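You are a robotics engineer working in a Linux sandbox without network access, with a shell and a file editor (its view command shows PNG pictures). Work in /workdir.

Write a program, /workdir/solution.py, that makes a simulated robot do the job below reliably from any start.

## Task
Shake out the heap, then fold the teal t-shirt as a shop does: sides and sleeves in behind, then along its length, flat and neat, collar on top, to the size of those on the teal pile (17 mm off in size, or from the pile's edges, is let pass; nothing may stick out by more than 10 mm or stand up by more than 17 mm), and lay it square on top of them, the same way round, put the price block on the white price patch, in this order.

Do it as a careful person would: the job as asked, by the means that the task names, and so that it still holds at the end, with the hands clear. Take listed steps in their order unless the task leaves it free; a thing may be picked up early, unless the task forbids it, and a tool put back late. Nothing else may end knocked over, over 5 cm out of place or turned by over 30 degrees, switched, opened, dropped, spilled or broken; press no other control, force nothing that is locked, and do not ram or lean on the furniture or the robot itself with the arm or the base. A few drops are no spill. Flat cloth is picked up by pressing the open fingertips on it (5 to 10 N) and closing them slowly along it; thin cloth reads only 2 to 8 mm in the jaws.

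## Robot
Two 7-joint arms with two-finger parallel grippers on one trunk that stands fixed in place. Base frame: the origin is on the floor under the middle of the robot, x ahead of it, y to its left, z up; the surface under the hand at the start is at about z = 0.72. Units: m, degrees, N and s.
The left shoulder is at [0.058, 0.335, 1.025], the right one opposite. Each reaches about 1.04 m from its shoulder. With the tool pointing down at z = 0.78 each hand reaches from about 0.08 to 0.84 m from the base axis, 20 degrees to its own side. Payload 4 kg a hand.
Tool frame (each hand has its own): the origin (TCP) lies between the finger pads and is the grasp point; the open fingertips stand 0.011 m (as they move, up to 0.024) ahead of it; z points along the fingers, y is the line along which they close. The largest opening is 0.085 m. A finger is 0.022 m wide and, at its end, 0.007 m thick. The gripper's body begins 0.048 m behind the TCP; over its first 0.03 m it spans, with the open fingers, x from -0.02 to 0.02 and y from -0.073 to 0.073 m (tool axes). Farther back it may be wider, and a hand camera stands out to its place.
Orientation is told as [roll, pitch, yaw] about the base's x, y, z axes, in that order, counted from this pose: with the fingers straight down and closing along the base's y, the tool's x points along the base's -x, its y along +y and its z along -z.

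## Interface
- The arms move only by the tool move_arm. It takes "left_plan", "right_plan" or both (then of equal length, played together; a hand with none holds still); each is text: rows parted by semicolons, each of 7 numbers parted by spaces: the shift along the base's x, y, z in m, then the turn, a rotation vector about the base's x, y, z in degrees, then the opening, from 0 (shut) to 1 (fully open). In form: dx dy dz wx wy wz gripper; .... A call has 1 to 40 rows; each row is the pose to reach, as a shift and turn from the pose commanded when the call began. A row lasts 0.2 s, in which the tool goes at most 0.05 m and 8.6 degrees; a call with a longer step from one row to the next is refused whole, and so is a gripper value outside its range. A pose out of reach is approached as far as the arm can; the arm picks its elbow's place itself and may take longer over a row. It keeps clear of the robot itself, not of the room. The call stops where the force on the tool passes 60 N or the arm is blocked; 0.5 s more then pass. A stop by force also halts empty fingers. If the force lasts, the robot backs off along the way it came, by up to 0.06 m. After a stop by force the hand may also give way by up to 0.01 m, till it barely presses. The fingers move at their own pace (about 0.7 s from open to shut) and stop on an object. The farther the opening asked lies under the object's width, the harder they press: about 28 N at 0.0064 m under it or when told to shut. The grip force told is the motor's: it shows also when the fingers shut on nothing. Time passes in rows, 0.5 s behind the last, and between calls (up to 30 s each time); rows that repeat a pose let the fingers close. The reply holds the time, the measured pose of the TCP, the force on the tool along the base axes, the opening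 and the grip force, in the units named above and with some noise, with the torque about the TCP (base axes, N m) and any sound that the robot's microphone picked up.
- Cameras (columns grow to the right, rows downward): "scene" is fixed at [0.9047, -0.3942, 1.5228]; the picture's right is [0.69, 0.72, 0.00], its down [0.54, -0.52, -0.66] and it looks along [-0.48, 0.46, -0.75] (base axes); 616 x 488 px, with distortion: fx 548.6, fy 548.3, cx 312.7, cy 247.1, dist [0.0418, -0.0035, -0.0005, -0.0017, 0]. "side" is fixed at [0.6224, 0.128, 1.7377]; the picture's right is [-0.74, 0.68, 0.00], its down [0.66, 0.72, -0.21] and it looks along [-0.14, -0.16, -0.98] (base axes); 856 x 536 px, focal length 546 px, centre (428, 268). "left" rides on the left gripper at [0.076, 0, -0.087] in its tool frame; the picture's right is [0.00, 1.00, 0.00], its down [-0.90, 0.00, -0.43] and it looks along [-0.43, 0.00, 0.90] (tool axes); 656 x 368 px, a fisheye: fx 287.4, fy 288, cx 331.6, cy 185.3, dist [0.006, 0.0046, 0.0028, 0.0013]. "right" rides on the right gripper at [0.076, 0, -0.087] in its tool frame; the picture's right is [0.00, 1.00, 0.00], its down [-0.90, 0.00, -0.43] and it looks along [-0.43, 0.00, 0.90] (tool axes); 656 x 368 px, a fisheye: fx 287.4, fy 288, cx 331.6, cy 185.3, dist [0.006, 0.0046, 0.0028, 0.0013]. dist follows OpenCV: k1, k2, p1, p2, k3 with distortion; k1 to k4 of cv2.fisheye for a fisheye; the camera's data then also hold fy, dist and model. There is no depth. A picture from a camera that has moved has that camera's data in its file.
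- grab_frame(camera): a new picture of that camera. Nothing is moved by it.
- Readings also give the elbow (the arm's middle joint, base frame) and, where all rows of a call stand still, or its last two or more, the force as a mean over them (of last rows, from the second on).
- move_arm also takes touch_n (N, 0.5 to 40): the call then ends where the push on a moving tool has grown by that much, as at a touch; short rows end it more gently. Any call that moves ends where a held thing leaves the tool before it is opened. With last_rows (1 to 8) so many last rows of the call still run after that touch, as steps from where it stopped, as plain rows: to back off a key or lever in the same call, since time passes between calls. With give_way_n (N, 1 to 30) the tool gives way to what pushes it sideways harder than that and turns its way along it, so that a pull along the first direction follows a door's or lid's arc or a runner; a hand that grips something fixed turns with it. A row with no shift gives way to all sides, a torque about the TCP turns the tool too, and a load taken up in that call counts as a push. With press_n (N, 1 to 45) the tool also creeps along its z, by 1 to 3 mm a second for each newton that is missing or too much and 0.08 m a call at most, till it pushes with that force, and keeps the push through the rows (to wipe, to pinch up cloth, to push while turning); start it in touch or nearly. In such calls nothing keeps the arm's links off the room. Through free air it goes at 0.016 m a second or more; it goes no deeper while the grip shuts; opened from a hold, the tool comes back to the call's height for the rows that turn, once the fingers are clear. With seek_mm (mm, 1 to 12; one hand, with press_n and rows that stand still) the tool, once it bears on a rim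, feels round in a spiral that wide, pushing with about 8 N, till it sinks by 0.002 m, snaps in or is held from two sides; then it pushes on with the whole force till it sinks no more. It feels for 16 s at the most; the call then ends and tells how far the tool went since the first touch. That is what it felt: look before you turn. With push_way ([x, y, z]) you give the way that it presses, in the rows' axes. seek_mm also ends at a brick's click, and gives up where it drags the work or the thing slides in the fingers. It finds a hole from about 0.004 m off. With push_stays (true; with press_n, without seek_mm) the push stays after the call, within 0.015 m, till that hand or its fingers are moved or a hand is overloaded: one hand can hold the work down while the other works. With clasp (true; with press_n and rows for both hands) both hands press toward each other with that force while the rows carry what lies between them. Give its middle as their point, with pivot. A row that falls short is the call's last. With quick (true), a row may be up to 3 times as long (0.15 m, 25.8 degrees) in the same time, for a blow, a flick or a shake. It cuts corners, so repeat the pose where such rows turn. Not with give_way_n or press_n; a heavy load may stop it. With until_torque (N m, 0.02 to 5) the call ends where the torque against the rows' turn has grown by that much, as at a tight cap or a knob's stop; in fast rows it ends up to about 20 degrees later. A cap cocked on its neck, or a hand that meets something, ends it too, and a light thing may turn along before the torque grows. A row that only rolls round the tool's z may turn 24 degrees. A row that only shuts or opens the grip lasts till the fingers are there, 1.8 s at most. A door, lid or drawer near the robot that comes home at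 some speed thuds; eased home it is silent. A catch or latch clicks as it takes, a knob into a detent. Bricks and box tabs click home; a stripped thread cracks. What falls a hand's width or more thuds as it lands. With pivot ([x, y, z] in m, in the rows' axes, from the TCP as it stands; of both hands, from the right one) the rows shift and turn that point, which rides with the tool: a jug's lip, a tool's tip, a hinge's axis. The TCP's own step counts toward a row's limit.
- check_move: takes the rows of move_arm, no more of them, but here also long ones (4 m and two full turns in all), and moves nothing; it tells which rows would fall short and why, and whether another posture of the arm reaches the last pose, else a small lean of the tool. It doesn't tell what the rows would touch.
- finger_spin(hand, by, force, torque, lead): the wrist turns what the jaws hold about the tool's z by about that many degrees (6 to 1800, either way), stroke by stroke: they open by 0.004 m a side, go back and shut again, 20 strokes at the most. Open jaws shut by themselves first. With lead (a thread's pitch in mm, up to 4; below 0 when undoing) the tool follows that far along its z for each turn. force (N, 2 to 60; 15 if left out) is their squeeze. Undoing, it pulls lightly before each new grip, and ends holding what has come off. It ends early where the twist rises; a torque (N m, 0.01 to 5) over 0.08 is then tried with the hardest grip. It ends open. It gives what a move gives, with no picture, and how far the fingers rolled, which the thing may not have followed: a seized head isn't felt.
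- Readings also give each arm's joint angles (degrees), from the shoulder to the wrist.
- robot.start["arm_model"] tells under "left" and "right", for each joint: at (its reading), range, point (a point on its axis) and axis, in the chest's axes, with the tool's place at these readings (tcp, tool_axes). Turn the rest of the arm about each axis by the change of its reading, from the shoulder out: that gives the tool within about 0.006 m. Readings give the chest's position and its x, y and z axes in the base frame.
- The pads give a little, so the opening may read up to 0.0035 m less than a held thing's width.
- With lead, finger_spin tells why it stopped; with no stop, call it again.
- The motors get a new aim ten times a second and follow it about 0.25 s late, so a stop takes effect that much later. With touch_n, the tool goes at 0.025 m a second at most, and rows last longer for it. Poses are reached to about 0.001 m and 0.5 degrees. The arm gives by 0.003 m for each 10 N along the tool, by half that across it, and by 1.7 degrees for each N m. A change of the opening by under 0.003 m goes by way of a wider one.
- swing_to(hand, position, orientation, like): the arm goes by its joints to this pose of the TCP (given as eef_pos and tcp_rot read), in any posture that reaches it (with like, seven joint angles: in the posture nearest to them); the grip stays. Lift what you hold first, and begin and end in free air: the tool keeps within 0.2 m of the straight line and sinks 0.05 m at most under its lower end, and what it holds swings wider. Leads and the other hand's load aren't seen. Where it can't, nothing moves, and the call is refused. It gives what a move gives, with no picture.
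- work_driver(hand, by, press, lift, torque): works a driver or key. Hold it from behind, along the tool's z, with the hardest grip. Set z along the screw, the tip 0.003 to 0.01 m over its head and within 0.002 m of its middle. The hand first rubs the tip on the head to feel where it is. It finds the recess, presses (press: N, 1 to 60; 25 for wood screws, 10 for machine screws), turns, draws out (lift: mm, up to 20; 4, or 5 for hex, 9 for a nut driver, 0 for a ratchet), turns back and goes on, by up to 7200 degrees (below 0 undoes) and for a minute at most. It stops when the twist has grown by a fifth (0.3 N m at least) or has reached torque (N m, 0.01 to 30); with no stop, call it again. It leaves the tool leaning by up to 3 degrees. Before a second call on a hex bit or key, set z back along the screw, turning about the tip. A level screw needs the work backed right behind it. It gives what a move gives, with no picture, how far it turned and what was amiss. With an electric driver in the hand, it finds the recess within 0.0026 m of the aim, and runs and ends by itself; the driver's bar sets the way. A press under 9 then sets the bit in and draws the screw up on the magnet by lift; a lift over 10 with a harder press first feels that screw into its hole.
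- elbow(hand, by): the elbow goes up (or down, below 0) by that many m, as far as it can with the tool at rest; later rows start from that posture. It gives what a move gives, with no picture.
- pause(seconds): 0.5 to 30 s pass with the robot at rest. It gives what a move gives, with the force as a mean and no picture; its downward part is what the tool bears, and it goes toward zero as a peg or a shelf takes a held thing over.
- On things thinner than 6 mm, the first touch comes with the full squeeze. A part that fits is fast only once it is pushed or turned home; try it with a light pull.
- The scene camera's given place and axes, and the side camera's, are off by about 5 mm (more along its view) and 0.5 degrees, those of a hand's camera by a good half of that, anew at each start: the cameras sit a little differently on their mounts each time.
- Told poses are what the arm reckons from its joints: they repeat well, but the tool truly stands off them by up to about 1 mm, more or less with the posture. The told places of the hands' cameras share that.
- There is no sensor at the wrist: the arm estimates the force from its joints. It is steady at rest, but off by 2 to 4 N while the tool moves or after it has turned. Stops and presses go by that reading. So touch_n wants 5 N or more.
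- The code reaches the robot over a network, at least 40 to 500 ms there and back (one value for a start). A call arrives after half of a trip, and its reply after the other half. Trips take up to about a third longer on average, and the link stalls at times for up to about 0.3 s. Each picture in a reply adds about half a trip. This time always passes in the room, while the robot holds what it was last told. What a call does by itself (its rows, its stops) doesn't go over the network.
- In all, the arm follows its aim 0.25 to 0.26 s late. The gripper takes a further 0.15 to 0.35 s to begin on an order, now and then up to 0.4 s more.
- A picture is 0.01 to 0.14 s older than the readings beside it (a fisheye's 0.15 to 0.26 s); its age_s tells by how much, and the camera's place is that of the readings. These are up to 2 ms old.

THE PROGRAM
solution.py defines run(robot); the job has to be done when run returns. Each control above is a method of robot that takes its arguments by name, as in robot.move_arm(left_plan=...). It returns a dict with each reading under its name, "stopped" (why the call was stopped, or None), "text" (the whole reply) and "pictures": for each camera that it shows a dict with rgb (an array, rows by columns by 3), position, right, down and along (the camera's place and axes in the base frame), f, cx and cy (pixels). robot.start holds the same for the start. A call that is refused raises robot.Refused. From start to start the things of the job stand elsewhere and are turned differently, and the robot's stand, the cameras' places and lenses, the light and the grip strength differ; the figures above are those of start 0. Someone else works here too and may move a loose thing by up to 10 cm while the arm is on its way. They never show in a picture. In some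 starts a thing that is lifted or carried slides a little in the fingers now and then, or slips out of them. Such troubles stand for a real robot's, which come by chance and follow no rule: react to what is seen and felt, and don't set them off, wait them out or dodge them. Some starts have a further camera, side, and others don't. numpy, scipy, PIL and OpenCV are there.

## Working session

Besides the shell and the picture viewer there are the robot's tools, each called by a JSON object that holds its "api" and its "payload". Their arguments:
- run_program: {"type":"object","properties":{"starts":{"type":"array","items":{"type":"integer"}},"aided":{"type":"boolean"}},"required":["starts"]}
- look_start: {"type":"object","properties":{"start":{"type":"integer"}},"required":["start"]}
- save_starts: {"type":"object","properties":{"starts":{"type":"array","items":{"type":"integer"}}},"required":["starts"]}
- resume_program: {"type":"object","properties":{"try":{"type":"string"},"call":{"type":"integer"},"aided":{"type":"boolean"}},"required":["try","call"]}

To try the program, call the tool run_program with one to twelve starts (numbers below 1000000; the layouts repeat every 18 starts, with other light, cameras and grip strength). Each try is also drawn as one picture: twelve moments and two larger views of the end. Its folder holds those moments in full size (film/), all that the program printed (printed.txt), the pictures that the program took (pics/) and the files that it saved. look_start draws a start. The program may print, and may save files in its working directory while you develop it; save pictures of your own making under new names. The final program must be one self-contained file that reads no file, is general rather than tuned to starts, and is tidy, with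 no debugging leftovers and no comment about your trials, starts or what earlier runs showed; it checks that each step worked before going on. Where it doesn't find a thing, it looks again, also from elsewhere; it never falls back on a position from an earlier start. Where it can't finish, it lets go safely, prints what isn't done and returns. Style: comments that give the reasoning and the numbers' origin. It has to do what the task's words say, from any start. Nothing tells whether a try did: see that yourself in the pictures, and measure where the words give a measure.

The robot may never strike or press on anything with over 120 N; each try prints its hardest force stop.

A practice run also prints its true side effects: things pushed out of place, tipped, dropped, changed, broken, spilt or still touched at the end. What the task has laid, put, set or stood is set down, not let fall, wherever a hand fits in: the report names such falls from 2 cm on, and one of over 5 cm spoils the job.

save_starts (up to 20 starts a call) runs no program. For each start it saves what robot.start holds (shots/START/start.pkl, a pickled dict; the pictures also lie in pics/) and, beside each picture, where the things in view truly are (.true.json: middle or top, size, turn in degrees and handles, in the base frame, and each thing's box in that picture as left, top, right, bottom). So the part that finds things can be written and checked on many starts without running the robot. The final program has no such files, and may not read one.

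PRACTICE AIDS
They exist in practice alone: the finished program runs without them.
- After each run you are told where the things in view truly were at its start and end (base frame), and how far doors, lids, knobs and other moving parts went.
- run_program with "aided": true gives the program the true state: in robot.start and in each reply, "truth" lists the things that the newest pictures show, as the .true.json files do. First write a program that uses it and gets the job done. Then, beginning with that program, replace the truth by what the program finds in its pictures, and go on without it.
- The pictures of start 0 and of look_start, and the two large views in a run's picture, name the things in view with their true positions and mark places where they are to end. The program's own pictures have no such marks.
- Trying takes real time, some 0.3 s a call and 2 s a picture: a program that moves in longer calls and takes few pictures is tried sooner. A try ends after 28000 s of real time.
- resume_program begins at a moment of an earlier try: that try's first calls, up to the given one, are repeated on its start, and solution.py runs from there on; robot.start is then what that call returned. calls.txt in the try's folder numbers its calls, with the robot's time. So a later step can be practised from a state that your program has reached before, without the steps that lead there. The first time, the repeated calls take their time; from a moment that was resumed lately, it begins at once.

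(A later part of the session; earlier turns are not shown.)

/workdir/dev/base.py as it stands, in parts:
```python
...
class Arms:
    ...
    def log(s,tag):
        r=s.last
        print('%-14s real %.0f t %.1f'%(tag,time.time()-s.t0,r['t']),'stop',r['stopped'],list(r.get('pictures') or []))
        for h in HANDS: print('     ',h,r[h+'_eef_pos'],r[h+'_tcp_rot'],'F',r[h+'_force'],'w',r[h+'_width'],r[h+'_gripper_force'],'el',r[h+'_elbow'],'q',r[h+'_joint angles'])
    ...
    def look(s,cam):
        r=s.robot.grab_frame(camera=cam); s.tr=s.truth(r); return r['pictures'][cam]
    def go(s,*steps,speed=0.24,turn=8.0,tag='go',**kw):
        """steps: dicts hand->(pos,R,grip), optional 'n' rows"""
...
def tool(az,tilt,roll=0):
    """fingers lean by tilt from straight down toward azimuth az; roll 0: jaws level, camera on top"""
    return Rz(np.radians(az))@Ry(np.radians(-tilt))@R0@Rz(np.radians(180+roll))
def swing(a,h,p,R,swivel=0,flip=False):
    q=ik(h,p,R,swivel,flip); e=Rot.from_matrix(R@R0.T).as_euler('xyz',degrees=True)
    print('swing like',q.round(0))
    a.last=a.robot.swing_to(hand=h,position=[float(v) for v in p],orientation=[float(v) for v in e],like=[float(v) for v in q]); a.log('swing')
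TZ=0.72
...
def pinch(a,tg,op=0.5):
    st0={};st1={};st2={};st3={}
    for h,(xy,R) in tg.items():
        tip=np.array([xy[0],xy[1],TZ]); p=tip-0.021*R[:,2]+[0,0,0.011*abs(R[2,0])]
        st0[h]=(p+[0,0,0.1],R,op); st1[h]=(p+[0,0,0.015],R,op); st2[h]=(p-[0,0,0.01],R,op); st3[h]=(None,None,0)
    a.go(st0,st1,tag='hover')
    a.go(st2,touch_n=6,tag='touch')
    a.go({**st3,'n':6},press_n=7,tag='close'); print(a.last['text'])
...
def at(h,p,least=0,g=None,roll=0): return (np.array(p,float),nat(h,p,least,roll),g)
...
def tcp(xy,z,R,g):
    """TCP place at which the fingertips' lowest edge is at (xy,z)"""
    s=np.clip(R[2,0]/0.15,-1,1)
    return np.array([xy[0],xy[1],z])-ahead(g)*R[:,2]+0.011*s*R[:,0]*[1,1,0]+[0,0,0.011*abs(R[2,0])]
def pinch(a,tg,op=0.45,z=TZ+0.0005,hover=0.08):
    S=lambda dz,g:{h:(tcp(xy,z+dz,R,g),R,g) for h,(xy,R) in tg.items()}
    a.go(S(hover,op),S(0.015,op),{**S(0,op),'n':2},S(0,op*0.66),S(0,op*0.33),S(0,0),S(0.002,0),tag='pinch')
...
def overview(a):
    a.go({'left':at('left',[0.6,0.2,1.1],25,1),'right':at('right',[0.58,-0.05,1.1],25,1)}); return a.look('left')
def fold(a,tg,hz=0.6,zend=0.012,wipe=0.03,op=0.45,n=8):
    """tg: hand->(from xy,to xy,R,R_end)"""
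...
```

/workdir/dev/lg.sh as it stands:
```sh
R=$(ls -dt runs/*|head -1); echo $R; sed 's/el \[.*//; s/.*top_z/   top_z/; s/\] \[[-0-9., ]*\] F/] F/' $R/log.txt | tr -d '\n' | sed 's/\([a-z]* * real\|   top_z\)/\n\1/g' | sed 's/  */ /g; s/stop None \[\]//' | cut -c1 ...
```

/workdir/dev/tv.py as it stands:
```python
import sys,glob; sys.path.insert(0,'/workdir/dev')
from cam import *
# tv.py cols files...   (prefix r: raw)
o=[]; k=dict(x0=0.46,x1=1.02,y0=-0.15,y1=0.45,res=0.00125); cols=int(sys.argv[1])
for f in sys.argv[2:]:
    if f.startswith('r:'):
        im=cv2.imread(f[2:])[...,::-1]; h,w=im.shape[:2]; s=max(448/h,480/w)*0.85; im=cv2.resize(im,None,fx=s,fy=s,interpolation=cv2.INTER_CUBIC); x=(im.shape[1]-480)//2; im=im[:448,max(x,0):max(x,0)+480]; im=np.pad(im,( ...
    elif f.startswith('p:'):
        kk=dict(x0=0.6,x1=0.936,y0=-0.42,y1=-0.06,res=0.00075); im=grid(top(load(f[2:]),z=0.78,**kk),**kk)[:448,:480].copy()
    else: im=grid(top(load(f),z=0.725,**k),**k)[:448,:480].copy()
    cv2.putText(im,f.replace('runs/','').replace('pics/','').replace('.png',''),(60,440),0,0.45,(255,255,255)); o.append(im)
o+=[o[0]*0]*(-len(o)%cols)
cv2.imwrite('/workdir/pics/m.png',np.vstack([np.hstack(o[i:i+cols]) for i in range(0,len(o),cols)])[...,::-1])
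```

{"api": "resume_program", "payload": {"try": "runs/008_start0", "call": 28, "aided": true}}

```text
start 0: the program ran to its end; ended at 118 s after 15 calls; force stops 0; side effects: none; picture: runs/009_start0/film.png
truly, at the start (base frame, m): teal t-shirt middle [0.745, 0.146, 0.752], its own corners (two of the hem, then the upper outer ends) [[0.666, 0.141, 0.721], [0.738, 0.151, 0.721], [0.794, 0.048, 0.721], [0.69, 0.223, 0.721]], the middle of its top edge [0.829, 0.124, 0.725], 20% lying open; price block middle [0.563, 0.337, 0.735], turned -105.0 degrees; white price patch top [0.568, -0.25, 0.729], turned -90.0 degrees; market board middle [0.703, -0.251, 0.724], turned -90.0 degrees; folded teal t-shirt middle [0.751, -0.254, 0.76], turned -89.0 degrees; folded teal t-shirt middle [0.749, -0.251, 0.739], turned -92.0 degrees
truly, at the end (base frame, m): teal t-shirt middle [0.695, 0.127, 0.729], its own corners (two of the hem, then the upper outer ends) [[0.484, 0.104, 0.724], [0.505, 0.127, 0.728], [0.8, 0.122, 0.733], [0.804, 0.171, 0.742]], the middle of its top edge [0.891, 0.122, 0.722], 45% lying open; price block middle [0.563, 0.337, 0.735], turned -105.0 degrees; white price patch top [0.568, -0.25, 0.729], turned -90.0 degrees; folded teal t-shirt middle [0.751, -0.254, 0.76], turned -89.0 degrees; market board middle [0.703, -0.251, 0.724], turned -90.0 degrees; folded teal t-shirt middle [0.749, -0.251, 0.739], turned -92.0 degrees
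```

```bash
cd /workdir; . dev/lg.sh; P=($(ls $R/pics/*.png|tail -3)); python3 dev/tv.py 3 ${P[@]}; tail -1 $R/calls.txt
```

```text
runs/009_start0

go real 4 t 76.3  left [0.8, 0.2993, 0.9016] F [-0.7, 2.9, -5.1] w 0.0384 0.0 right [0.5191, 0.0496, 0.9005] F [-0.7, -0.5, -0.6] w 0.0389 0.0 
pinch real 63 t 85.4  left [0.8135, 0.3253, 0.7483] F [-1.2, 1.4, -2.9] w 0.0044 18.0 right [0.5296, 0.2722, 0.7482] F [-1.8, -0.8, 0.2] w 0.0048 2.6 
fold real 93 t 88.4  left [0.8137, 0.1196, 0.7563] F [-2.4, 2.9, -3.1] w 0.0044 18.4 right [0.5306, 0.1581, 0.7585] F [-1.0, -0.6, 0.7] w 0.0032 27.9 
let real 118 t 91.0  left [0.8152, 0.069, 0.8464] F [-0.4, 2.4, -4.0] w 0.0216 0.1 right [0.5296, 0.108, 0.8464] F [-1.4, -0.7, -0.6] w 0.0212 0.0 
go real 126 t 93.7  left [0.6502, 0.2493, 0.9496] F [-1.2, 2.4, -3.8] w 0.0853 0.0 right [0.5501, -0.0493, 0.9497] F [-0.1, 0.1, 0.3] w 0.0853 0.1 
go real 128 t 95.2  left [0.5997, 0.1996, 1.1009] F [-0.5, 2.6, -4.9] w 0.0853 0.1 right [0.5803, -0.051, 1.0999] F [-1.3, 0.0, -0.7] w 0.0853 0.0 
 top_z': 0.753, 'own_corners': [[0.523, 0.002, 0.741], [0.505, 0.125, 0.728], [0.799, 0.1, 0.735], [0.812, -0.06, 0.737]], 'lies_open': 0.63, 'neck': [0.893, 0.13, 0.722]}
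go real 134 t 98.5  left [0.8001, 0.0014, 0.8995] F [-1.0, 1.9, -5.0] w 0.038 0.0 right [0.5195, -0.0497, 0.9003] F [-1.0, -1.2, 1.3] w 0.0389 0.0 
pinch real 188 t 107.1  left [0.8079, -0.0652, 0.7488] F [-1.0, 2.8, -4.1] w 0.0021 27.7 right [0.5322, -0.0171, 0.7483] F [-1.3, 0.1, 0.8] w 0.0032 5.4 
fold real 214 t 110.3  left [0.8099, 0.1299, 0.7586] F [-1.5, 2.8, -3.3] w 0.0021 28.1 right [0.5327, 0.0966, 0.7582] F [-1.9, -0.6, 1.0] w 0.0032 5.8 
let real 236 t 112.8  left [0.8092, 0.1801, 0.845] F [-1.2, 3.3, -4.5] w 0.0212 0.0 right [0.5318, 0.1465, 0.8454] F [-1.6, -1.6, -0.3] w 0.0212 0.0 
go real 239 t 115.2  left [0.6499, 0.2497, 0.9508] F [-0.4, 2.6, -3.8] w 0.0853 0.0 right [0.5503, -0.0492, 0.9503] F [0.0, -1.2, -0.7] w 0.0853 0.0 
go real 241 t 117.4  left [0.6004, 0.2, 1.0992] F [-1.4, 2.6, -3.5] w 0.0853 0.0 right [0.5796, -0.0497, 1.0998] F [-2.0, 0.1, -0.3] w 0.0853 0.1 
 top_z': 0.761, 'own_corners': [[0.484, 0.104, 0.724], [0.505, 0.127, 0.728], [0.8, 0.122, 0.733], [0.804, 0.171, 0.742]], 'lies_open': 0.45, 'neck': [0.891, 0.122, 0.722]}
 top_z': 0.761, 'own_corners': [[0.484, 0.104, 0.724], [0.505, 0.127, 0.728], [0.8, 0.122, 0.733], [0.804, 0.171, 0.742]], 'lies_open': 0.45, 'neck': [0.891, 0.122, 0.722]}
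end real 244 t 117.4  left [0.6004, 0.2, 1.0992] F [-1.4, 2.6, -3.5] w 0.0853 0.0 right [0.5796, -0.0497, 1.0998] F [-2.0, 0.1, -0.3] w 0.0853 0.1 

43 117.8 s grab_frame
```

View /workdir/pics/m.png

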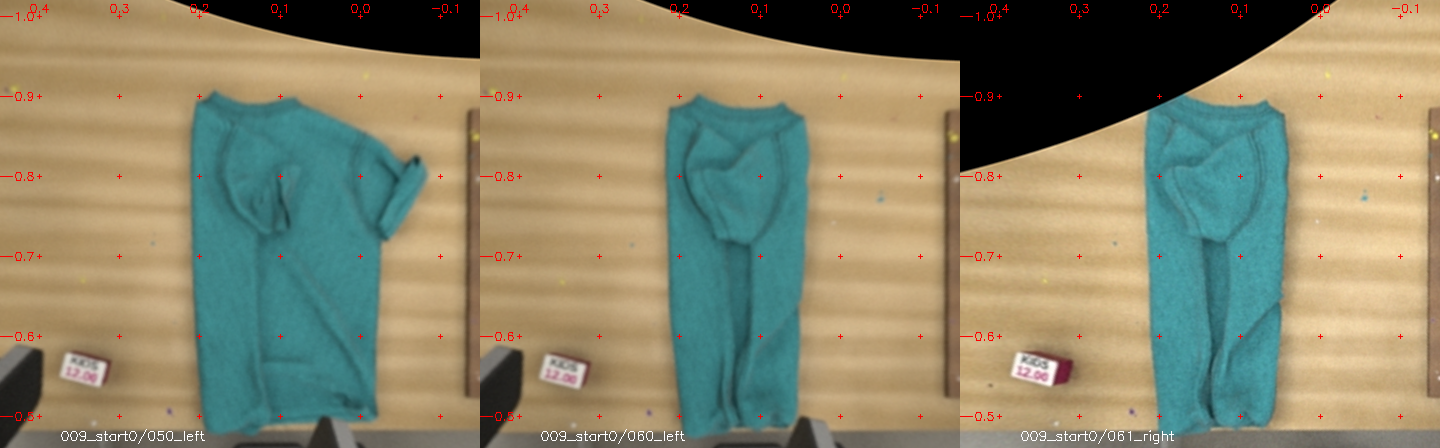

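```bash
cd /workdir; cat >> dev/base.py <<'E'
def ori(lx,ly,cam):
    """fingers lean by lx toward +x and ly toward +y; the camera sits toward azimuth cam"""
    z=np.array([np.tan(np.radians(lx)),np.tan(np.radians(ly)),-1]); z/=np.linalg.norm(z)
    x=np.array([np.cos(np.radians(cam)),np.sin(np.radians(cam)),0]); x-=z*(x@z); x/=np.linalg.norm(x)
    return np.stack([x,np.cross(z,x),z],1)
E
cat > dev/e4.py <<'E'
def main(robot):
    a=Arms(robot)
    if robot.start['t']<1:
        swing(a,'left',*at('left',[0.6,0.2,1.1],25)[:2]); swing(a,'right',*at('right',[0.58,-0.05,1.1],25)[:2])
    a.go({'left':([0.55,0.22,0.95],ori(0,-15,90),0.45),'right':([0.55,0.0,0.95],ori(0,20,-90),0.45)})
    fold(a,{'left':((0.512,0.172),(0.812,0.172),ori(0,-15,90),ori(25,-18,90)),'right':((0.512,0.082),(0.812,0.082),ori(0,20,-90),ori(30,27,-90))},zend=0.025,wipe=0.02)
    a.go({'left':([0.6,0.22,0.95],ori(0,-15,90),0.45),'right':([0.55,0.0,0.95],ori(0,20,-90),0.45)})
    overview(a); a.look('right')
    a.go({'left':([0.66,0.15,0.92],ori(0,-8,-90),0.45),'right':at('right',[0.58,-0.18,1.0],45)})
    R=ori(0,-8,-90)
    pinch(a,{'left':((0.69,0.127),R)},op=0.7)
    a.look('left')
    a.go({'left':([0.72,0.127,0.85],R,0)},{'left':([0.74,0.127,1.02],R,0)},{'left':([0.62,0.127,1.02],R,0),'right':at('right',[0.5,-0.15,0.95],50)},{'n':4})
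    a.look('right'); a.look('scene')
    a.go({'left':([0.63,0.127,0.95],R,0)},{'left':([0.74,0.127,0.82],R,0)},{'left':([0.78,0.127,0.765],ori(10,-15,-90),0)})
    a.go({'left':([0.785,0.127,0.765],None,0.4),'n':3},{'left':([0.82,0.127,0.77],ori(20,-15,-90),0.4),'n':3},{'left':([0.8,0.127,0.9],None,0.4)})
    overview(a); a.look('right')
    a.log('end')
E
cat dev/base.py dev/e4.py > solution.py; python3 dev/mock.py
```

```text
call 14 rows 14 {'left jump': -22.105, 'left short': -0.024, 'left joint4': -2.431, 'right joint4': 4.863} {'left': [2, 44, -35, 53, 17, 85, 61], 'right': [16, 14, -7, 140, -3, -25, 4]}
mock ok, t 42.599999999999994 calls 21
```

{"api": "resume_program", "payload": {"try": "runs/009_start0", "call": 43, "aided": true}}

```text
start 0: the program ran to its end; ended at 165 s after 19 calls; force stops 0; side effects: none; picture: runs/010_start0/film.png
truly, at the start (base frame, m): teal t-shirt middle [0.745, 0.146, 0.752], its own corners (two of the hem, then the upper outer ends) [[0.666, 0.141, 0.721], [0.738, 0.151, 0.721], [0.794, 0.048, 0.721], [0.69, 0.223, 0.721]], the middle of its top edge [0.829, 0.124, 0.725], 20% lying open; price block middle [0.563, 0.337, 0.735], turned -105.0 degrees; white price patch top [0.568, -0.25, 0.729], turned -90.0 degrees; market board middle [0.703, -0.251, 0.724], turned -90.0 degrees; folded teal t-shirt middle [0.751, -0.254, 0.76], turned -89.0 degrees; folded teal t-shirt middle [0.749, -0.251, 0.739], turned -92.0 degrees
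truly, at the end (base frame, m): teal t-shirt middle [0.714, 0.123, 0.739], its own corners (two of the hem, then the upper outer ends) [[0.629, 0.062, 0.721], [0.651, 0.118, 0.727], [0.681, 0.119, 0.753], [0.688, 0.166, 0.745]], the middle of its top edge [0.632, 0.136, 0.722], 24% lying open; price block middle [0.563, 0.337, 0.735], turned -105.0 degrees; white price patch top [0.568, -0.25, 0.729], turned -90.0 degrees; folded teal t-shirt middle [0.751, -0.254, 0.76], turned -89.0 degrees; market board middle [0.703, -0.251, 0.724], turned -90.0 degrees; folded teal t-shirt middle [0.749, -0.251, 0.739], turned -92.0 degrees
```

```bash
cd /workdir; . dev/lg.sh; P=($(ls $R/pics/*.png|tail -7)); python3 dev/tv.py 4 ${P[0]} ${P[1]} r:${P[2]} r:${P[3]} r:${P[4]} ${P[5]} ${P[6]}; tail -22 $R/calls.txt | tr '\n' ';'
```

```text
runs/010_start0

go real 7 t 123.6  left [0.5505, 0.2207, 0.9502] F [0.5, 3.0, -4.0] w 0.0389 0.0 right [0.5502, -0.0007, 0.9509] F [-2.1, 0.3, 0.8] w 0.038 0.0 
pinch real 87 t 132.4  left [0.512, 0.1661, 0.75] F [-1.4, 2.0, 0.5] w 0.0084 17.6 right [0.5138, 0.0846, 0.7506] F [-1.3, 0.6, 5.6] w 0.0071 14.2 
fold real 124 t 135.6  left [0.8005, 0.1695, 0.7672] F [-1.8, 3.4, -1.5] w 0.0076 16.4 right [0.7976, 0.0822, 0.7658] F [-0.4, -0.1, 1.4] w 0.0063 12.6 
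let real 153 t 138.0  left [0.8404, 0.1673, 0.8426] F [-0.8, 4.0, -3.9] w 0.0216 0.1 right [0.8386, 0.0823, 0.8425] F [-1.7, -0.5, 0.1] w 0.0216 0.0 
go real 164 t 140.8  left [0.6003, 0.2205, 0.9504] F [0.2, 3.3, -2.9] w 0.038 0.0 right [0.5502, 0.0005, 0.9496] F [-2.2, -0.2, 1.0] w 0.0384 0.1 
go real 170 t 144.6  left [0.6004, 0.1994, 1.1004] F [-0.7, 4.4, -4.2] w 0.0853 0.1 right [0.5796, -0.0507, 1.1003] F [-0.7, -0.5, 0.2] w 0.0853 0.0 
 top_z': 0.771, 'own_corners': [[0.851, 0.112, 0.749], [0.855, 0.126, 0.742], [0.793, 0.123, 0.731], [0.795, 0.166, 0.729]], 'lies_open': 0.24, 'neck': [0.883, 0.128, 0.722]}
 top_z': 0.771, 'own_corners': [[0.851, 0.112, 0.749], [0.855, 0.126, 0.742], [0.793, 0.123, 0.731], [0.795, 0.166, 0.729]], 'lies_open': 0.24, 'neck': [0.883, 0.128, 0.722]}
go real 177 t 147.8  left [0.6606, 0.1507, 0.9196] F [-1.0, 1.8, -2.3] w 0.0384 0.1 right [0.5801, -0.1796, 1.0003] F [-1.8, -1.6, -0.5] w 0.0853 0.0 
pinch real 213 t 151.7  left [0.6902, 0.1205, 0.7486] F [-1.2, 3.4, -0.4] w 0.0036 28.5 right [0.58, -0.1798, 1.0004] F [-0.4, -1.3, -0.7] w 0.0853 0.1 
 top_z': 0.772, 'own_corners': [[0.842, 0.108, 0.748], [0.848, 0.122, 0.739], [0.786, 0.121, 0.732], [0.787, 0.164, 0.73]], 'lies_open': 0.24, 'neck': [0.876, 0.123, 0.722]}
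go real 243 t 154.2  left [0.7321, 0.1263, 0.9713] F [-0.5, 2.8, -5.5] w 0.0036 27.8 right [0.5801, -0.1799, 1.0004] F [-0.5, -1.3, 0.7] w 0.0853 0.0 
 top_z': 0.966, 'own_corners': [[0.743, 0.068, 0.757], [0.766, 0.124, 0.754], [0.734, 0.12, 0.831], [0.74, 0.166, 0.826]], 'lies_open': 0.1, 'neck': [0.716, 0.132, 0.742]}
 top_z': 0.966, 'own_corners': [[0.759, 0.064, 0.759], [0.778, 0.122, 0.756], [0.741, 0.118, 0.832], [0.746, 0.164, 0.826]], 'lies_open': 0.1, 'neck': [0.733, 0.128, 0.741]}
go real 279 t 158.0  left [0.7798, 0.1274, 0.7655] F [-1.1, 2.4, -2.9] w 0.0036 27.8 right [0.5801, -0.1797, 1.0003] F [-1.6, -2.1, -0.8] w 0.0853 0.0 
go real 300 t 161.2  left [0.8007, 0.1267, 0.8981] F [-1.5, 1.9, -2.9] w 0.0344 0.1 right [0.58, -0.1798, 1.0004] F [-1.7, -1.9, 0.0] w 0.0853 0.0 
go real 303 t 164.1  left [0.5993, 0.2005, 1.1002] F [-1.2, 2.5, -4.2] w 0.0853 0.1 right [0.5797, -0.0495, 1.0992] F [-1.0, -0.9, -1.1] w 0.0853 0.1 
 top_z': 0.777, 'own_corners': [[0.629, 0.062, 0.721], [0.651, 0.118, 0.727], [0.681, 0.119, 0.753], [0.688, 0.166, 0.745]], 'lies_open': 0.24, 'neck': [0.632, 0.136, 0.722]}
 top_z': 0.777, 'own_corners': [[0.629, 0.062, 0.721], [0.651, 0.118, 0.727], [0.681, 0.119, 0.753], [0.688, 0.166, 0.745]], 'lies_open': 0.24, 'neck': [0.632, 0.136, 0.722]}
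end real 307 t 164.1  left [0.5993, 0.2005, 1.1002] F [-1.2, 2.5, -4.2] w 0.0853 0.1 right [0.5797, -0.0495, 1.0992] F [-1.0, -0.9, -1.1] w 0.0853 0.1 

41 117.4 s move_arm;42 117.6 s grab_frame;43 117.8 s grab_frame;44 123.6 s move_arm;45 132.4 s move_arm;46 135.6 s move_arm;47 138.0 s move_arm;48 140.8 s move_arm;49 144.6 s move_arm;50 144.8 s grab_frame;51 145.1 s grab_frame;52 147.8 s move_arm;53 151.7 s move_arm;54 151.8 s grab_frame;55 154.2 s move_arm;56 154.4 s grab_frame;57 154.6 s grab_frame;58 158.0 s move_arm;59 161.2 s move_arm;60 164.1 s move_arm;61 164.2 s grab_frame;62 164.5 s grab_frame;
```

View /workdir/pics/m.png

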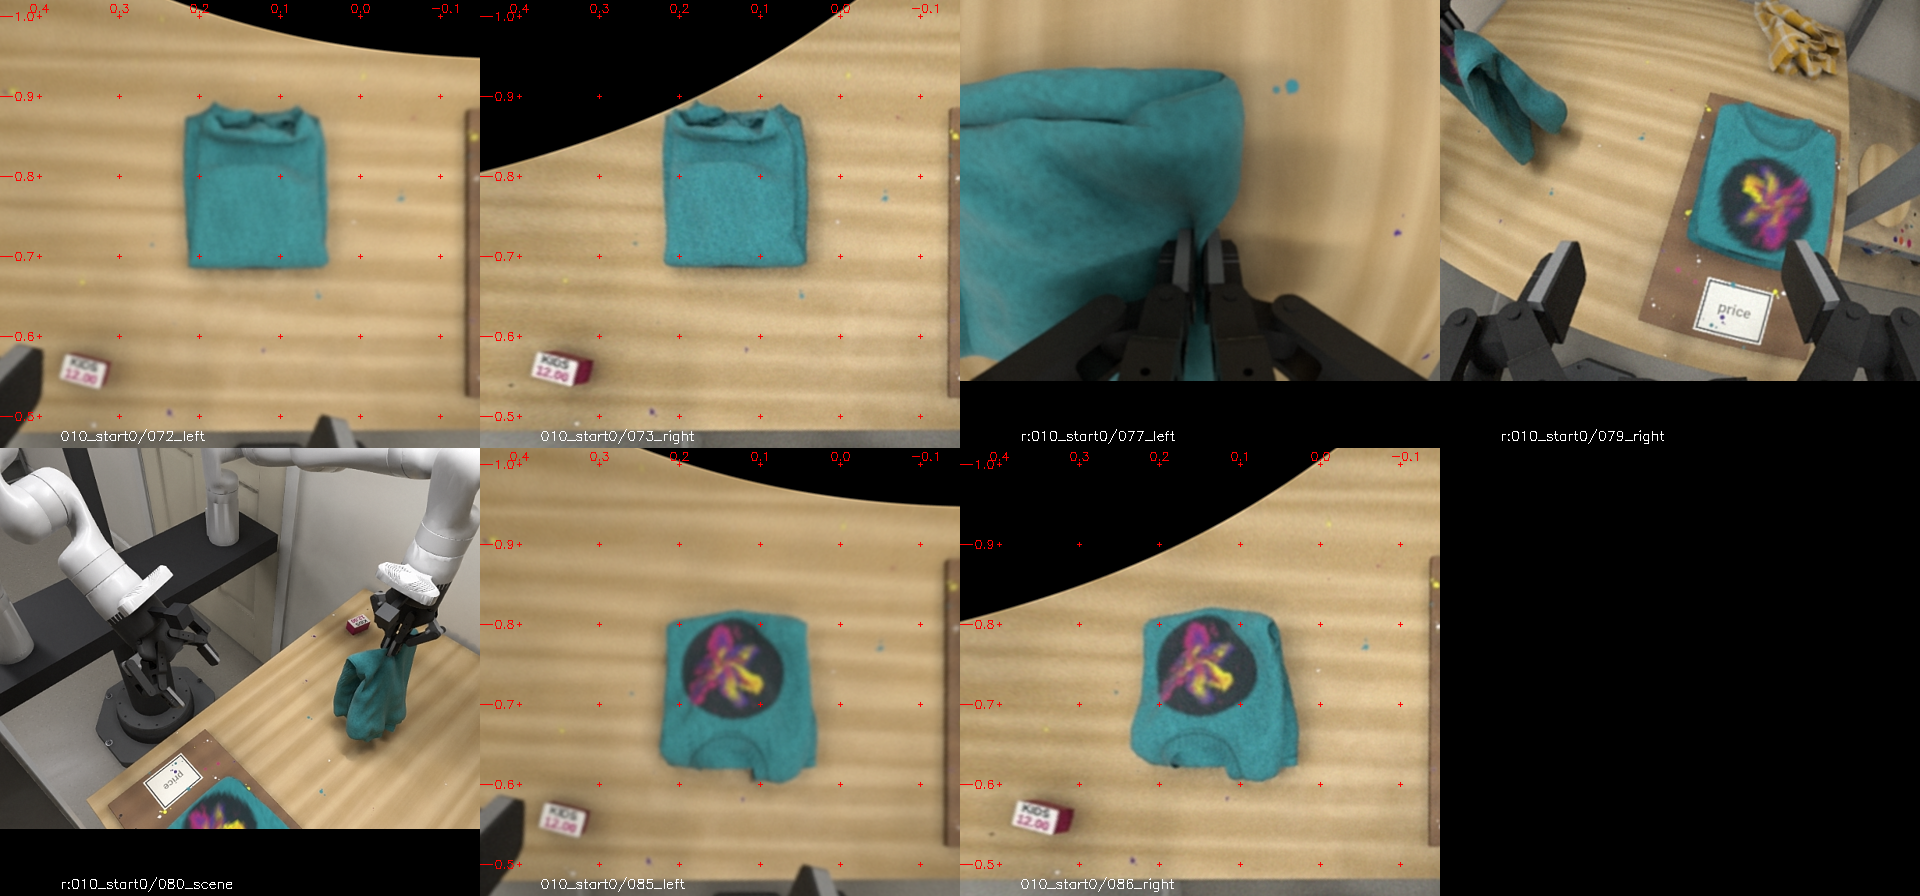

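```bash
cd /workdir; cat >> dev/base.py <<'E'
def home(a):
    if a.robot.start['t']<1:
        swing(a,'left',*at('left',[0.6,0.2,1.1],25)[:2]); swing(a,'right',*at('right',[0.58,-0.05,1.1],25)[:2]); return True
E
cat > dev/e5.py <<'E'
def press(a):
    a.go({'right':at('right',[0.52,0.02,0.79],70,1),'left':([0.6,0.25,0.9],ori(5,0,-90),0)}); a.look('right')
    R=ori(0,0,-90)
    for x in (0.52,0.56,0.6,0.64):
        S=lambda z:{'left':(tcp((x,0.198),TZ+z,R,0.2),R,0.2)}
        a.go(S(0.04),S(0.015),{**S(0.001),'n':2},{'n':2},S(0.04),tag='press')
    a.go({'left':([0.6,0.3,0.9],R,0)}); a.look('right')
    R=ori(0,-8,-90); S=lambda x,y,z:{'left':(tcp((x,y),TZ+z,R,0),R,0)}
    a.go(S(0.68,0.05,0.06),S(0.68,0.05,0.006),{**S(0.5,0.06,0.006),'speed':0.1},S(0.5,0.06,0.05))
    a.go({'left':([0.6,0.3,0.9],R,0)}); a.look('right')
    overview(a)
def carry(a):
    R=ori(0,25,90)
    a.go({'right':([0.62,0.08,0.92],R,0.7),'left':at('left',[0.6,0.3,1.0],45)})
    pinch(a,{'right':((0.695,0.127),R)},op=0.8)
    a.go({'right':([0.72,0.127,0.85],ori(12,28,90),0)},{'right':([0.7,0.08,1.0],ori(20,28,90),0)},{'right':([0.62,-0.08,1.05],ori(0,0,90),0)},{'right':([0.62,-0.15,1.05],ori(0,0,0),0)},{'right':([0.62,-0.254,1.05],ori(0,0,-90),0)})
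    def S(x,z,t,g=0): R=ori(t,0,-90); return {'right':(np.array([x,-0.254,0.771+z])-0.015*R[:,2],R,g)}
    x0=0.66
    a.go({**S(x0+0.25,0.26,55),'left':([0.68,0.08,0.88],tool(-65,75),1)},{'n':4}); a.look('left')
    a.go(S(x0+0.25,0.2,55),S(x0+0.17,0.14,60),speed=0.12); a.look('left')
    a.go(S(x0+0.08,0.08,65),speed=0.12); a.look('left')
    a.go(S(x0+0.02,0.035,70),S(x0,0.022,70),speed=0.12); a.look('left')
    a.go({**S(x0-0.003,0.024,70,0.3),'n':2},{**S(x0-0.006,0.024,70,0.3),'n':2},{**S(x0-0.05,0.024,70,0.3),'n':4},S(x0-0.07,0.1,70,0.3)); a.look('left')
    a.go({'right':([0.68,-0.25,1.0],tool(0,25),1)}); a.look('right')
def main(robot):
    a=Arms(robot)
    if home(a): press(a); carry(a)
    elif robot.start['t']<120: press(a)
    else: carry(a)
    a.log('end')
E
cat dev/base.py dev/e5.py > solution.py; python3 dev/mock.py
```

```text
call 11 rows 19 {'arms': -0.018} {'left': [18, 44, -16, 94, 7, 39, 56]}
call 12 rows 6 {'arms': 0.016} {'left': [-13, 40, -20, 79, 6, 62, 85]}
call 19 rows 13 {'left jump': -25.098, 'wall': -0.157} {'left': [-40, 105, -95, 94, 75, 23, 30], 'right': [18, 45, 21, 66, -24, 16, -80]}
call 21 rows 8 {'wall': -0.146} {'right': [9, 45, 0, 96, -19, -22, -77]}
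call 23 rows 5 {'wall': -0.146} {'right': [8, 50, -4, 117, -14, -53, -83]}
call 25 rows 5 {'wall': -0.146} {'right': [10, 64, -5, 129, -13, -84, -89]}
call 27 rows 10 {'wall': -0.146, 'right joint4': -0.116} {'right': [12, 53, -8, 145, -18, -89, -89]}
call 29 rows 13 {'right joint4': 0.983, 'wall': -0.146} {'right': [-13, 34, -37, 81, 35, 50, -33]}
mock ok, t 56.800000000000004 calls 30
```

```bash
cd /workdir; ls; ls dev runs; cat dev/base.py; cat dev/e5.py
```

```text
dev
pics
runs
shots
solution.py
start0
dev:
base.py
cam.py
e1.py
e2.py
e3.py
e4.py
e5.py
kin.py
lg.sh
mock.py
mont.py
tv.py

runs:
003_start3
004_start3
005_start11
005_start13
005_start2
005_start3
006_start0
006_start1
006_start11
006_start13
006_start2
006_start3
006_start6
006_start8
007_start0
007_start11
007_start13
007_start2
007_start3
007_start6
008_start0
009_start0
010_start0
import time, pickle
import numpy as np, cv2
from scipy.spatial.transform import Rotation as Rot, Slerp
R0=np.diag([-1.,1.,-1.])
HANDS=('left','right')
def rpy(r=0,p=0,y=0): return Rot.from_euler('xyz',[r,p,y],degrees=True).as_matrix()@R0
def axes(z,y):
    z=np.array(z,float); z/=np.linalg.norm(z); y=np.array(y,float); y-=z*(y@z); y/=np.linalg.norm(y)
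    return np.stack([np.cross(y,z),y,z],1)
class Arms:
    def __init__(s,robot):
        s.robot=robot; s.last=robot.start; s.grip={h:(1.0 if robot.start[h+'_width']>0.08 else 0.0 if robot.start[h+'_gripper_force']>5 else robot.start[h+'_width']/0.085) for h in HANDS}
        s.t0=time.time()
    def pos(s,h): return np.array(s.last[h+'_eef_pos'],float)
    def rot(s,h): return rpy(*s.last[h+'_tcp_rot'])
    def width(s,h): return s.last[h+'_width']
    def log(s,tag):
        r=s.last
        print('%-14s real %.0f t %.1f'%(tag,time.time()-s.t0,r['t']),'stop',r['stopped'],list(r.get('pictures') or []))
        for h in HANDS: print('     ',h,r[h+'_eef_pos'],r[h+'_tcp_rot'],'F',r[h+'_force'],'w',r[h+'_width'],r[h+'_gripper_force'],'el',r[h+'_elbow'],'q',r[h+'_joint angles'])
    def truth(s,r):
        for o in r.get('truth') or []:
            if o['name']=='teal t-shirt': print('   truth',o); return o
    def look(s,cam):
        r=s.robot.grab_frame(camera=cam); s.tr=s.truth(r); return r['pictures'][cam]
    def go(s,*steps,speed=0.24,turn=8.0,tag='go',**kw):
        """steps: dicts hand->(pos,R,grip), optional 'n' rows"""
        hs=[h for h in HANDS if any(h in st for st in steps)]
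        cur={h:(s.pos(h),s.rot(h),s.grip[h]) for h in hs}; rows={h:[] for h in hs}
        for st in steps:
            goal={}; n=st.get('n',1)
            for h in hs:
                g=st.get(h,(None,None,None)); g=tuple(c if v is None else v for v,c in zip(g,cur[h]))
                goal[h]=(np.array(g[0],float),g[1],g[2])
                n=max(n,np.linalg.norm(goal[h][0]-cur[h][0])/(st.get('speed',speed)*0.2),np.degrees(Rot.from_matrix(g[1]@cur[h][1].T).magnitude())/turn)
            n=int(np.ceil(n-1e-6))
            for h in hs:
                w=Rot.from_matrix(goal[h][1]@cur[h][1].T).as_rotvec()
                for i in range(1,n+1):
                    a=i/n; rows[h].append((cur[h][0]*(1-a)+goal[h][0]*a,Rot.from_rotvec(w*a).as_matrix()@cur[h][1],cur[h][2]*(1-a)+goal[h][2]*a))
            cur=goal
        N=len(rows[hs[0]])
        for i in range(0,N,40):
            plans={}
            for h in hs:
                p0,r0=s.pos(h),s.rot(h)
                plans[h+'_plan']=';'.join(' '.join('%.5f'%v for v in [*(p-p0),*Rot.from_matrix(R@r0.T).as_rotvec(degrees=True),min(1,max(0,g))]) for p,R,g in rows[h][i:i+40])
                s.grip[h]=rows[h][i:i+40][-1][2]
            s.last=s.robot.move_arm(**plans,**kw); s.log(tag)
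            if s.last['stopped']: print(s.last['text']); break
        return s.last
SH={'left':np.array([0.06,0.33,1.025]),'right':np.array([0.06,-0.33,1.025])}
SG={'left':1,'right':-1}
UP,FORE,HAND=0.4208,0.3143,0.3095
def Rz(a): c,s=np.cos(a),np.sin(a); return np.array([[c,-s,0],[s,c,0],[0,0,1.]])
def Ry(a): c,s=np.cos(a),np.sin(a); return np.array([[c,0,s],[0,1.,0],[-s,0,c]])
def ik(h,p,R,swivel=0.0,flip=False):
    W=np.asarray(p)-HAND*R[:,2]-SH[h]; d=np.linalg.norm(W)
    if d>UP+FORE-0.002: return None
    n=W/d; up=np.array([0,0,1.])-n*n[2]; up/=np.linalg.norm(up); out=np.cross(up,n)*SG[h]
    a=(UP**2-FORE**2+d*d)/(2*d); sw=np.radians(swivel)
    E=a*n+np.sqrt(UP**2-a*a)*(np.cos(sw)*up+np.sin(sw)*out)
    q1=np.arctan2(E[1],E[0]); q2=np.arccos(E[2]/UP)
    if abs(q1)>np.radians(110): q1-=np.sign(q1)*np.pi; q2=-q2
    A=Rz(q1)@Ry(q2)
    f=A.T@(W-E)/FORE; q3=np.arctan2(f[1],f[0]); q4=np.arccos(f[2]); A=A@Rz(q3)@Ry(q4)
    M=A.T@R@Rz(np.pi)
    q5=np.arctan2(M[1,2],M[0,2]); q6=np.arccos(np.clip(M[2,2],-1,1))
    if flip: q5-=np.sign(q5)*np.pi; q6=-q6
    M=(Rz(q5)@Ry(q6)).T@M; q7=np.arctan2(M[1,0],M[0,0]); g=SG[h]
    return np.degrees([-g*q1,q2,g*q3,q4,g*q5,q6,g*q7])
def tool(az,tilt,roll=0):
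    """fingers lean by tilt from straight down toward azimuth az; roll 0: jaws level, camera on top"""
    return Rz(np.radians(az))@Ry(np.radians(-tilt))@R0@Rz(np.radians(180+roll))
def swing(a,h,p,R,swivel=0,flip=False):
    q=ik(h,p,R,swivel,flip); e=Rot.from_matrix(R@R0.T).as_euler('xyz',degrees=True)
    print('swing like',q.round(0))
    a.last=a.robot.swing_to(hand=h,position=[float(v) for v in p],orientation=[float(v) for v in e],like=[float(v) for v in q]); a.log('swing')
TZ=0.72
def azim(h,p): return np.degrees(np.arctan2(p[1]-SH[h][1],p[0]-SH[h][0]))
def lean(h,p,least=0,reach=0.69):
    az=azim(h,p)
    for t in np.arange(least,max(least,90)+0.5,1.):
        if np.linalg.norm(np.asarray(p)-HAND*tool(az,t)[:,2]-SH[h])<reach: break
    return az,t
def nat(h,p,least=0,roll=0): return tool(*lean(h,p,least),roll)
def pinch(a,tg,op=0.5):
    st0={};st1={};st2={};st3={}
    for h,(xy,R) in tg.items():
        tip=np.array([xy[0],xy[1],TZ]); p=tip-0.021*R[:,2]+[0,0,0.011*abs(R[2,0])]
        st0[h]=(p+[0,0,0.1],R,op); st1[h]=(p+[0,0,0.015],R,op); st2[h]=(p-[0,0,0.01],R,op); st3[h]=(None,None,0)
    a.go(st0,st1,tag='hover')
    a.go(st2,touch_n=6,tag='touch')
    a.go({**st3,'n':6},press_n=7,tag='close'); print(a.last['text'])
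import builtins
def print(*a):
    if __name__=='base': return builtins.print(*a)
    with open('log.txt','a') as f: builtins.print(*a,file=f)
def at(h,p,least=0,g=None,roll=0): return (np.array(p,float),nat(h,p,least,roll),g)
def run(robot):
    import traceback,warnings; warnings.simplefilter('ignore')
    try: main(robot)
    except Exception as e: print(traceback.format_exc()); builtins.print('ERR',repr(e)[:200])
def ahead(g): return 0.024-(0.057-np.sqrt(0.057**2-(g*0.0425-0.006)**2))
def tcp(xy,z,R,g):
    """TCP place at which the fingertips' lowest edge is at (xy,z)"""
    s=np.clip(R[2,0]/0.15,-1,1)
    return np.array([xy[0],xy[1],z])-ahead(g)*R[:,2]+0.011*s*R[:,0]*[1,1,0]+[0,0,0.011*abs(R[2,0])]
def pinch(a,tg,op=0.45,z=TZ+0.0005,hover=0.08):
    S=lambda dz,g:{h:(tcp(xy,z+dz,R,g),R,g) for h,(xy,R) in tg.items()}
    a.go(S(hover,op),S(0.015,op),{**S(0,op),'n':2},S(0,op*0.66),S(0,op*0.33),S(0,0),S(0.002,0),tag='pinch')
def inset(c,u,v,a,b):
    c=np.array(c[:2]); u=np.array(u[:2])-c; u/=np.linalg.norm(u); n=np.array([-u[1],u[0]]); n*=np.sign(n@(np.array(v[:2])-c)); return c+a*u+b*n
def overview(a):
    a.go({'left':at('left',[0.6,0.2,1.1],25,1),'right':at('right',[0.58,-0.05,1.1],25,1)}); return a.look('left')
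def fold(a,tg,hz=0.6,zend=0.012,wipe=0.03,op=0.45,n=8):
    """tg: hand->(from xy,to xy,R,R_end)"""
    pinch(a,{h:(v[0],v[2]) for h,v in tg.items()},op=op)
    steps=[]
    for i in range(1,n+1):
        t=np.pi*i/n; st={}
        for h,(p,q,R,R1) in tg.items():
            p=np.array(p);q=np.array(q); u=(1-np.cos(t))/2; Rm=Slerp([0,1],Rot.from_matrix([R,R1]))(i/n).as_matrix()
            st[h]=(tcp(p+(q-p)*u,TZ+0.003+(zend-0.003)*u+hz*np.linalg.norm(q-p)/2*np.sin(t),Rm,0),Rm,0)
        steps.append(st)
    U=lambda v:(np.array(v[1])-v[0])/np.linalg.norm(np.array(v[1])-v[0])
    S=lambda d,z,g:{h:(tcp(v[1]+d*U(v),TZ+z,v[3],g),v[3],g) for h,v in tg.items()}
    a.go(*steps,tag='fold')
    a.go(S(0.004,zend,0.25),{**S(0.008,zend,0.25),'n':2},{**S(0.01+wipe,zend,0.25),'n':3},S(0.02+wipe,zend+0.03,0.25),S(0.02+wipe,0.1,0.25),tag='let')
def ori(lx,ly,cam):
    """fingers lean by lx toward +x and ly toward +y; the camera sits toward azimuth cam"""
    z=np.array([np.tan(np.radians(lx)),np.tan(np.radians(ly)),-1]); z/=np.linalg.norm(z)
    x=np.array([np.cos(np.radians(cam)),np.sin(np.radians(cam)),0]); x-=z*(x@z); x/=np.linalg.norm(x)
    return np.stack([x,np.cross(z,x),z],1)
def home(a):
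    if a.robot.start['t']<1:
        swing(a,'left',*at('left',[0.6,0.2,1.1],25)[:2]); swing(a,'right',*at('right',[0.58,-0.05,1.1],25)[:2]); return True
def press(a):
    a.go({'right':at('right',[0.52,0.02,0.79],70,1),'left':([0.6,0.25,0.9],ori(5,0,-90),0)}); a.look('right')
    R=ori(0,0,-90)
    for x in (0.52,0.56,0.6,0.64):
        S=lambda z:{'left':(tcp((x,0.198),TZ+z,R,0.2),R,0.2)}
        a.go(S(0.04),S(0.015),{**S(0.001),'n':2},{'n':2},S(0.04),tag='press')
    a.go({'left':([0.6,0.3,0.9],R,0)}); a.look('right')
    R=ori(0,-8,-90); S=lambda x,y,z:{'left':(tcp((x,y),TZ+z,R,0),R,0)}
    a.go(S(0.68,0.05,0.06),S(0.68,0.05,0.006),{**S(0.5,0.06,0.006),'speed':0.1},S(0.5,0.06,0.05))
    a.go({'left':([0.6,0.3,0.9],R,0)}); a.look('right')
    overview(a)
def carry(a):
    R=ori(0,25,90)
    a.go({'right':([0.62,0.08,0.92],R,0.7),'left':at('left',[0.6,0.3,1.0],45)})
    pinch(a,{'right':((0.695,0.127),R)},op=0.8)
    a.go({'right':([0.72,0.127,0.85],ori(12,28,90),0)},{'right':([0.7,0.08,1.0],ori(20,28,90),0)},{'right':([0.62,-0.08,1.05],ori(0,0,90),0)},{'right':([0.62,-0.15,1.05],ori(0,0,0),0)},{'right':([0.62,-0.254,1.05],ori(0,0,-90),0)})
    def S(x,z,t,g=0): R=ori(t,0,-90); return {'right':(np.array([x,-0.254,0.771+z])-0.015*R[:,2],R,g)}
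    x0=0.66
    a.go({**S(x0+0.25,0.26,55),'left':([0.68,0.08,0.88],tool(-65,75),1)},{'n':4}); a.look('left')
    a.go(S(x0+0.25,0.2,55),S(x0+0.17,0.14,60),speed=0.12); a.look('left')
    a.go(S(x0+0.08,0.08,65),speed=0.12); a.look('left')
    a.go(S(x0+0.02,0.035,70),S(x0,0.022,70),speed=0.12); a.look('left')
    a.go({**S(x0-0.003,0.024,70,0.3),'n':2},{**S(x0-0.006,0.024,70,0.3),'n':2},{**S(x0-0.05,0.024,70,0.3),'n':4},S(x0-0.07,0.1,70,0.3)); a.look('left')
    a.go({'right':([0.68,-0.25,1.0],tool(0,25),1)}); a.look('right')
def main(robot):
    a=Arms(robot)
    if home(a): press(a); carry(a)
    elif robot.start['t']<120: press(a)
    else: carry(a)
    a.log('end')
```

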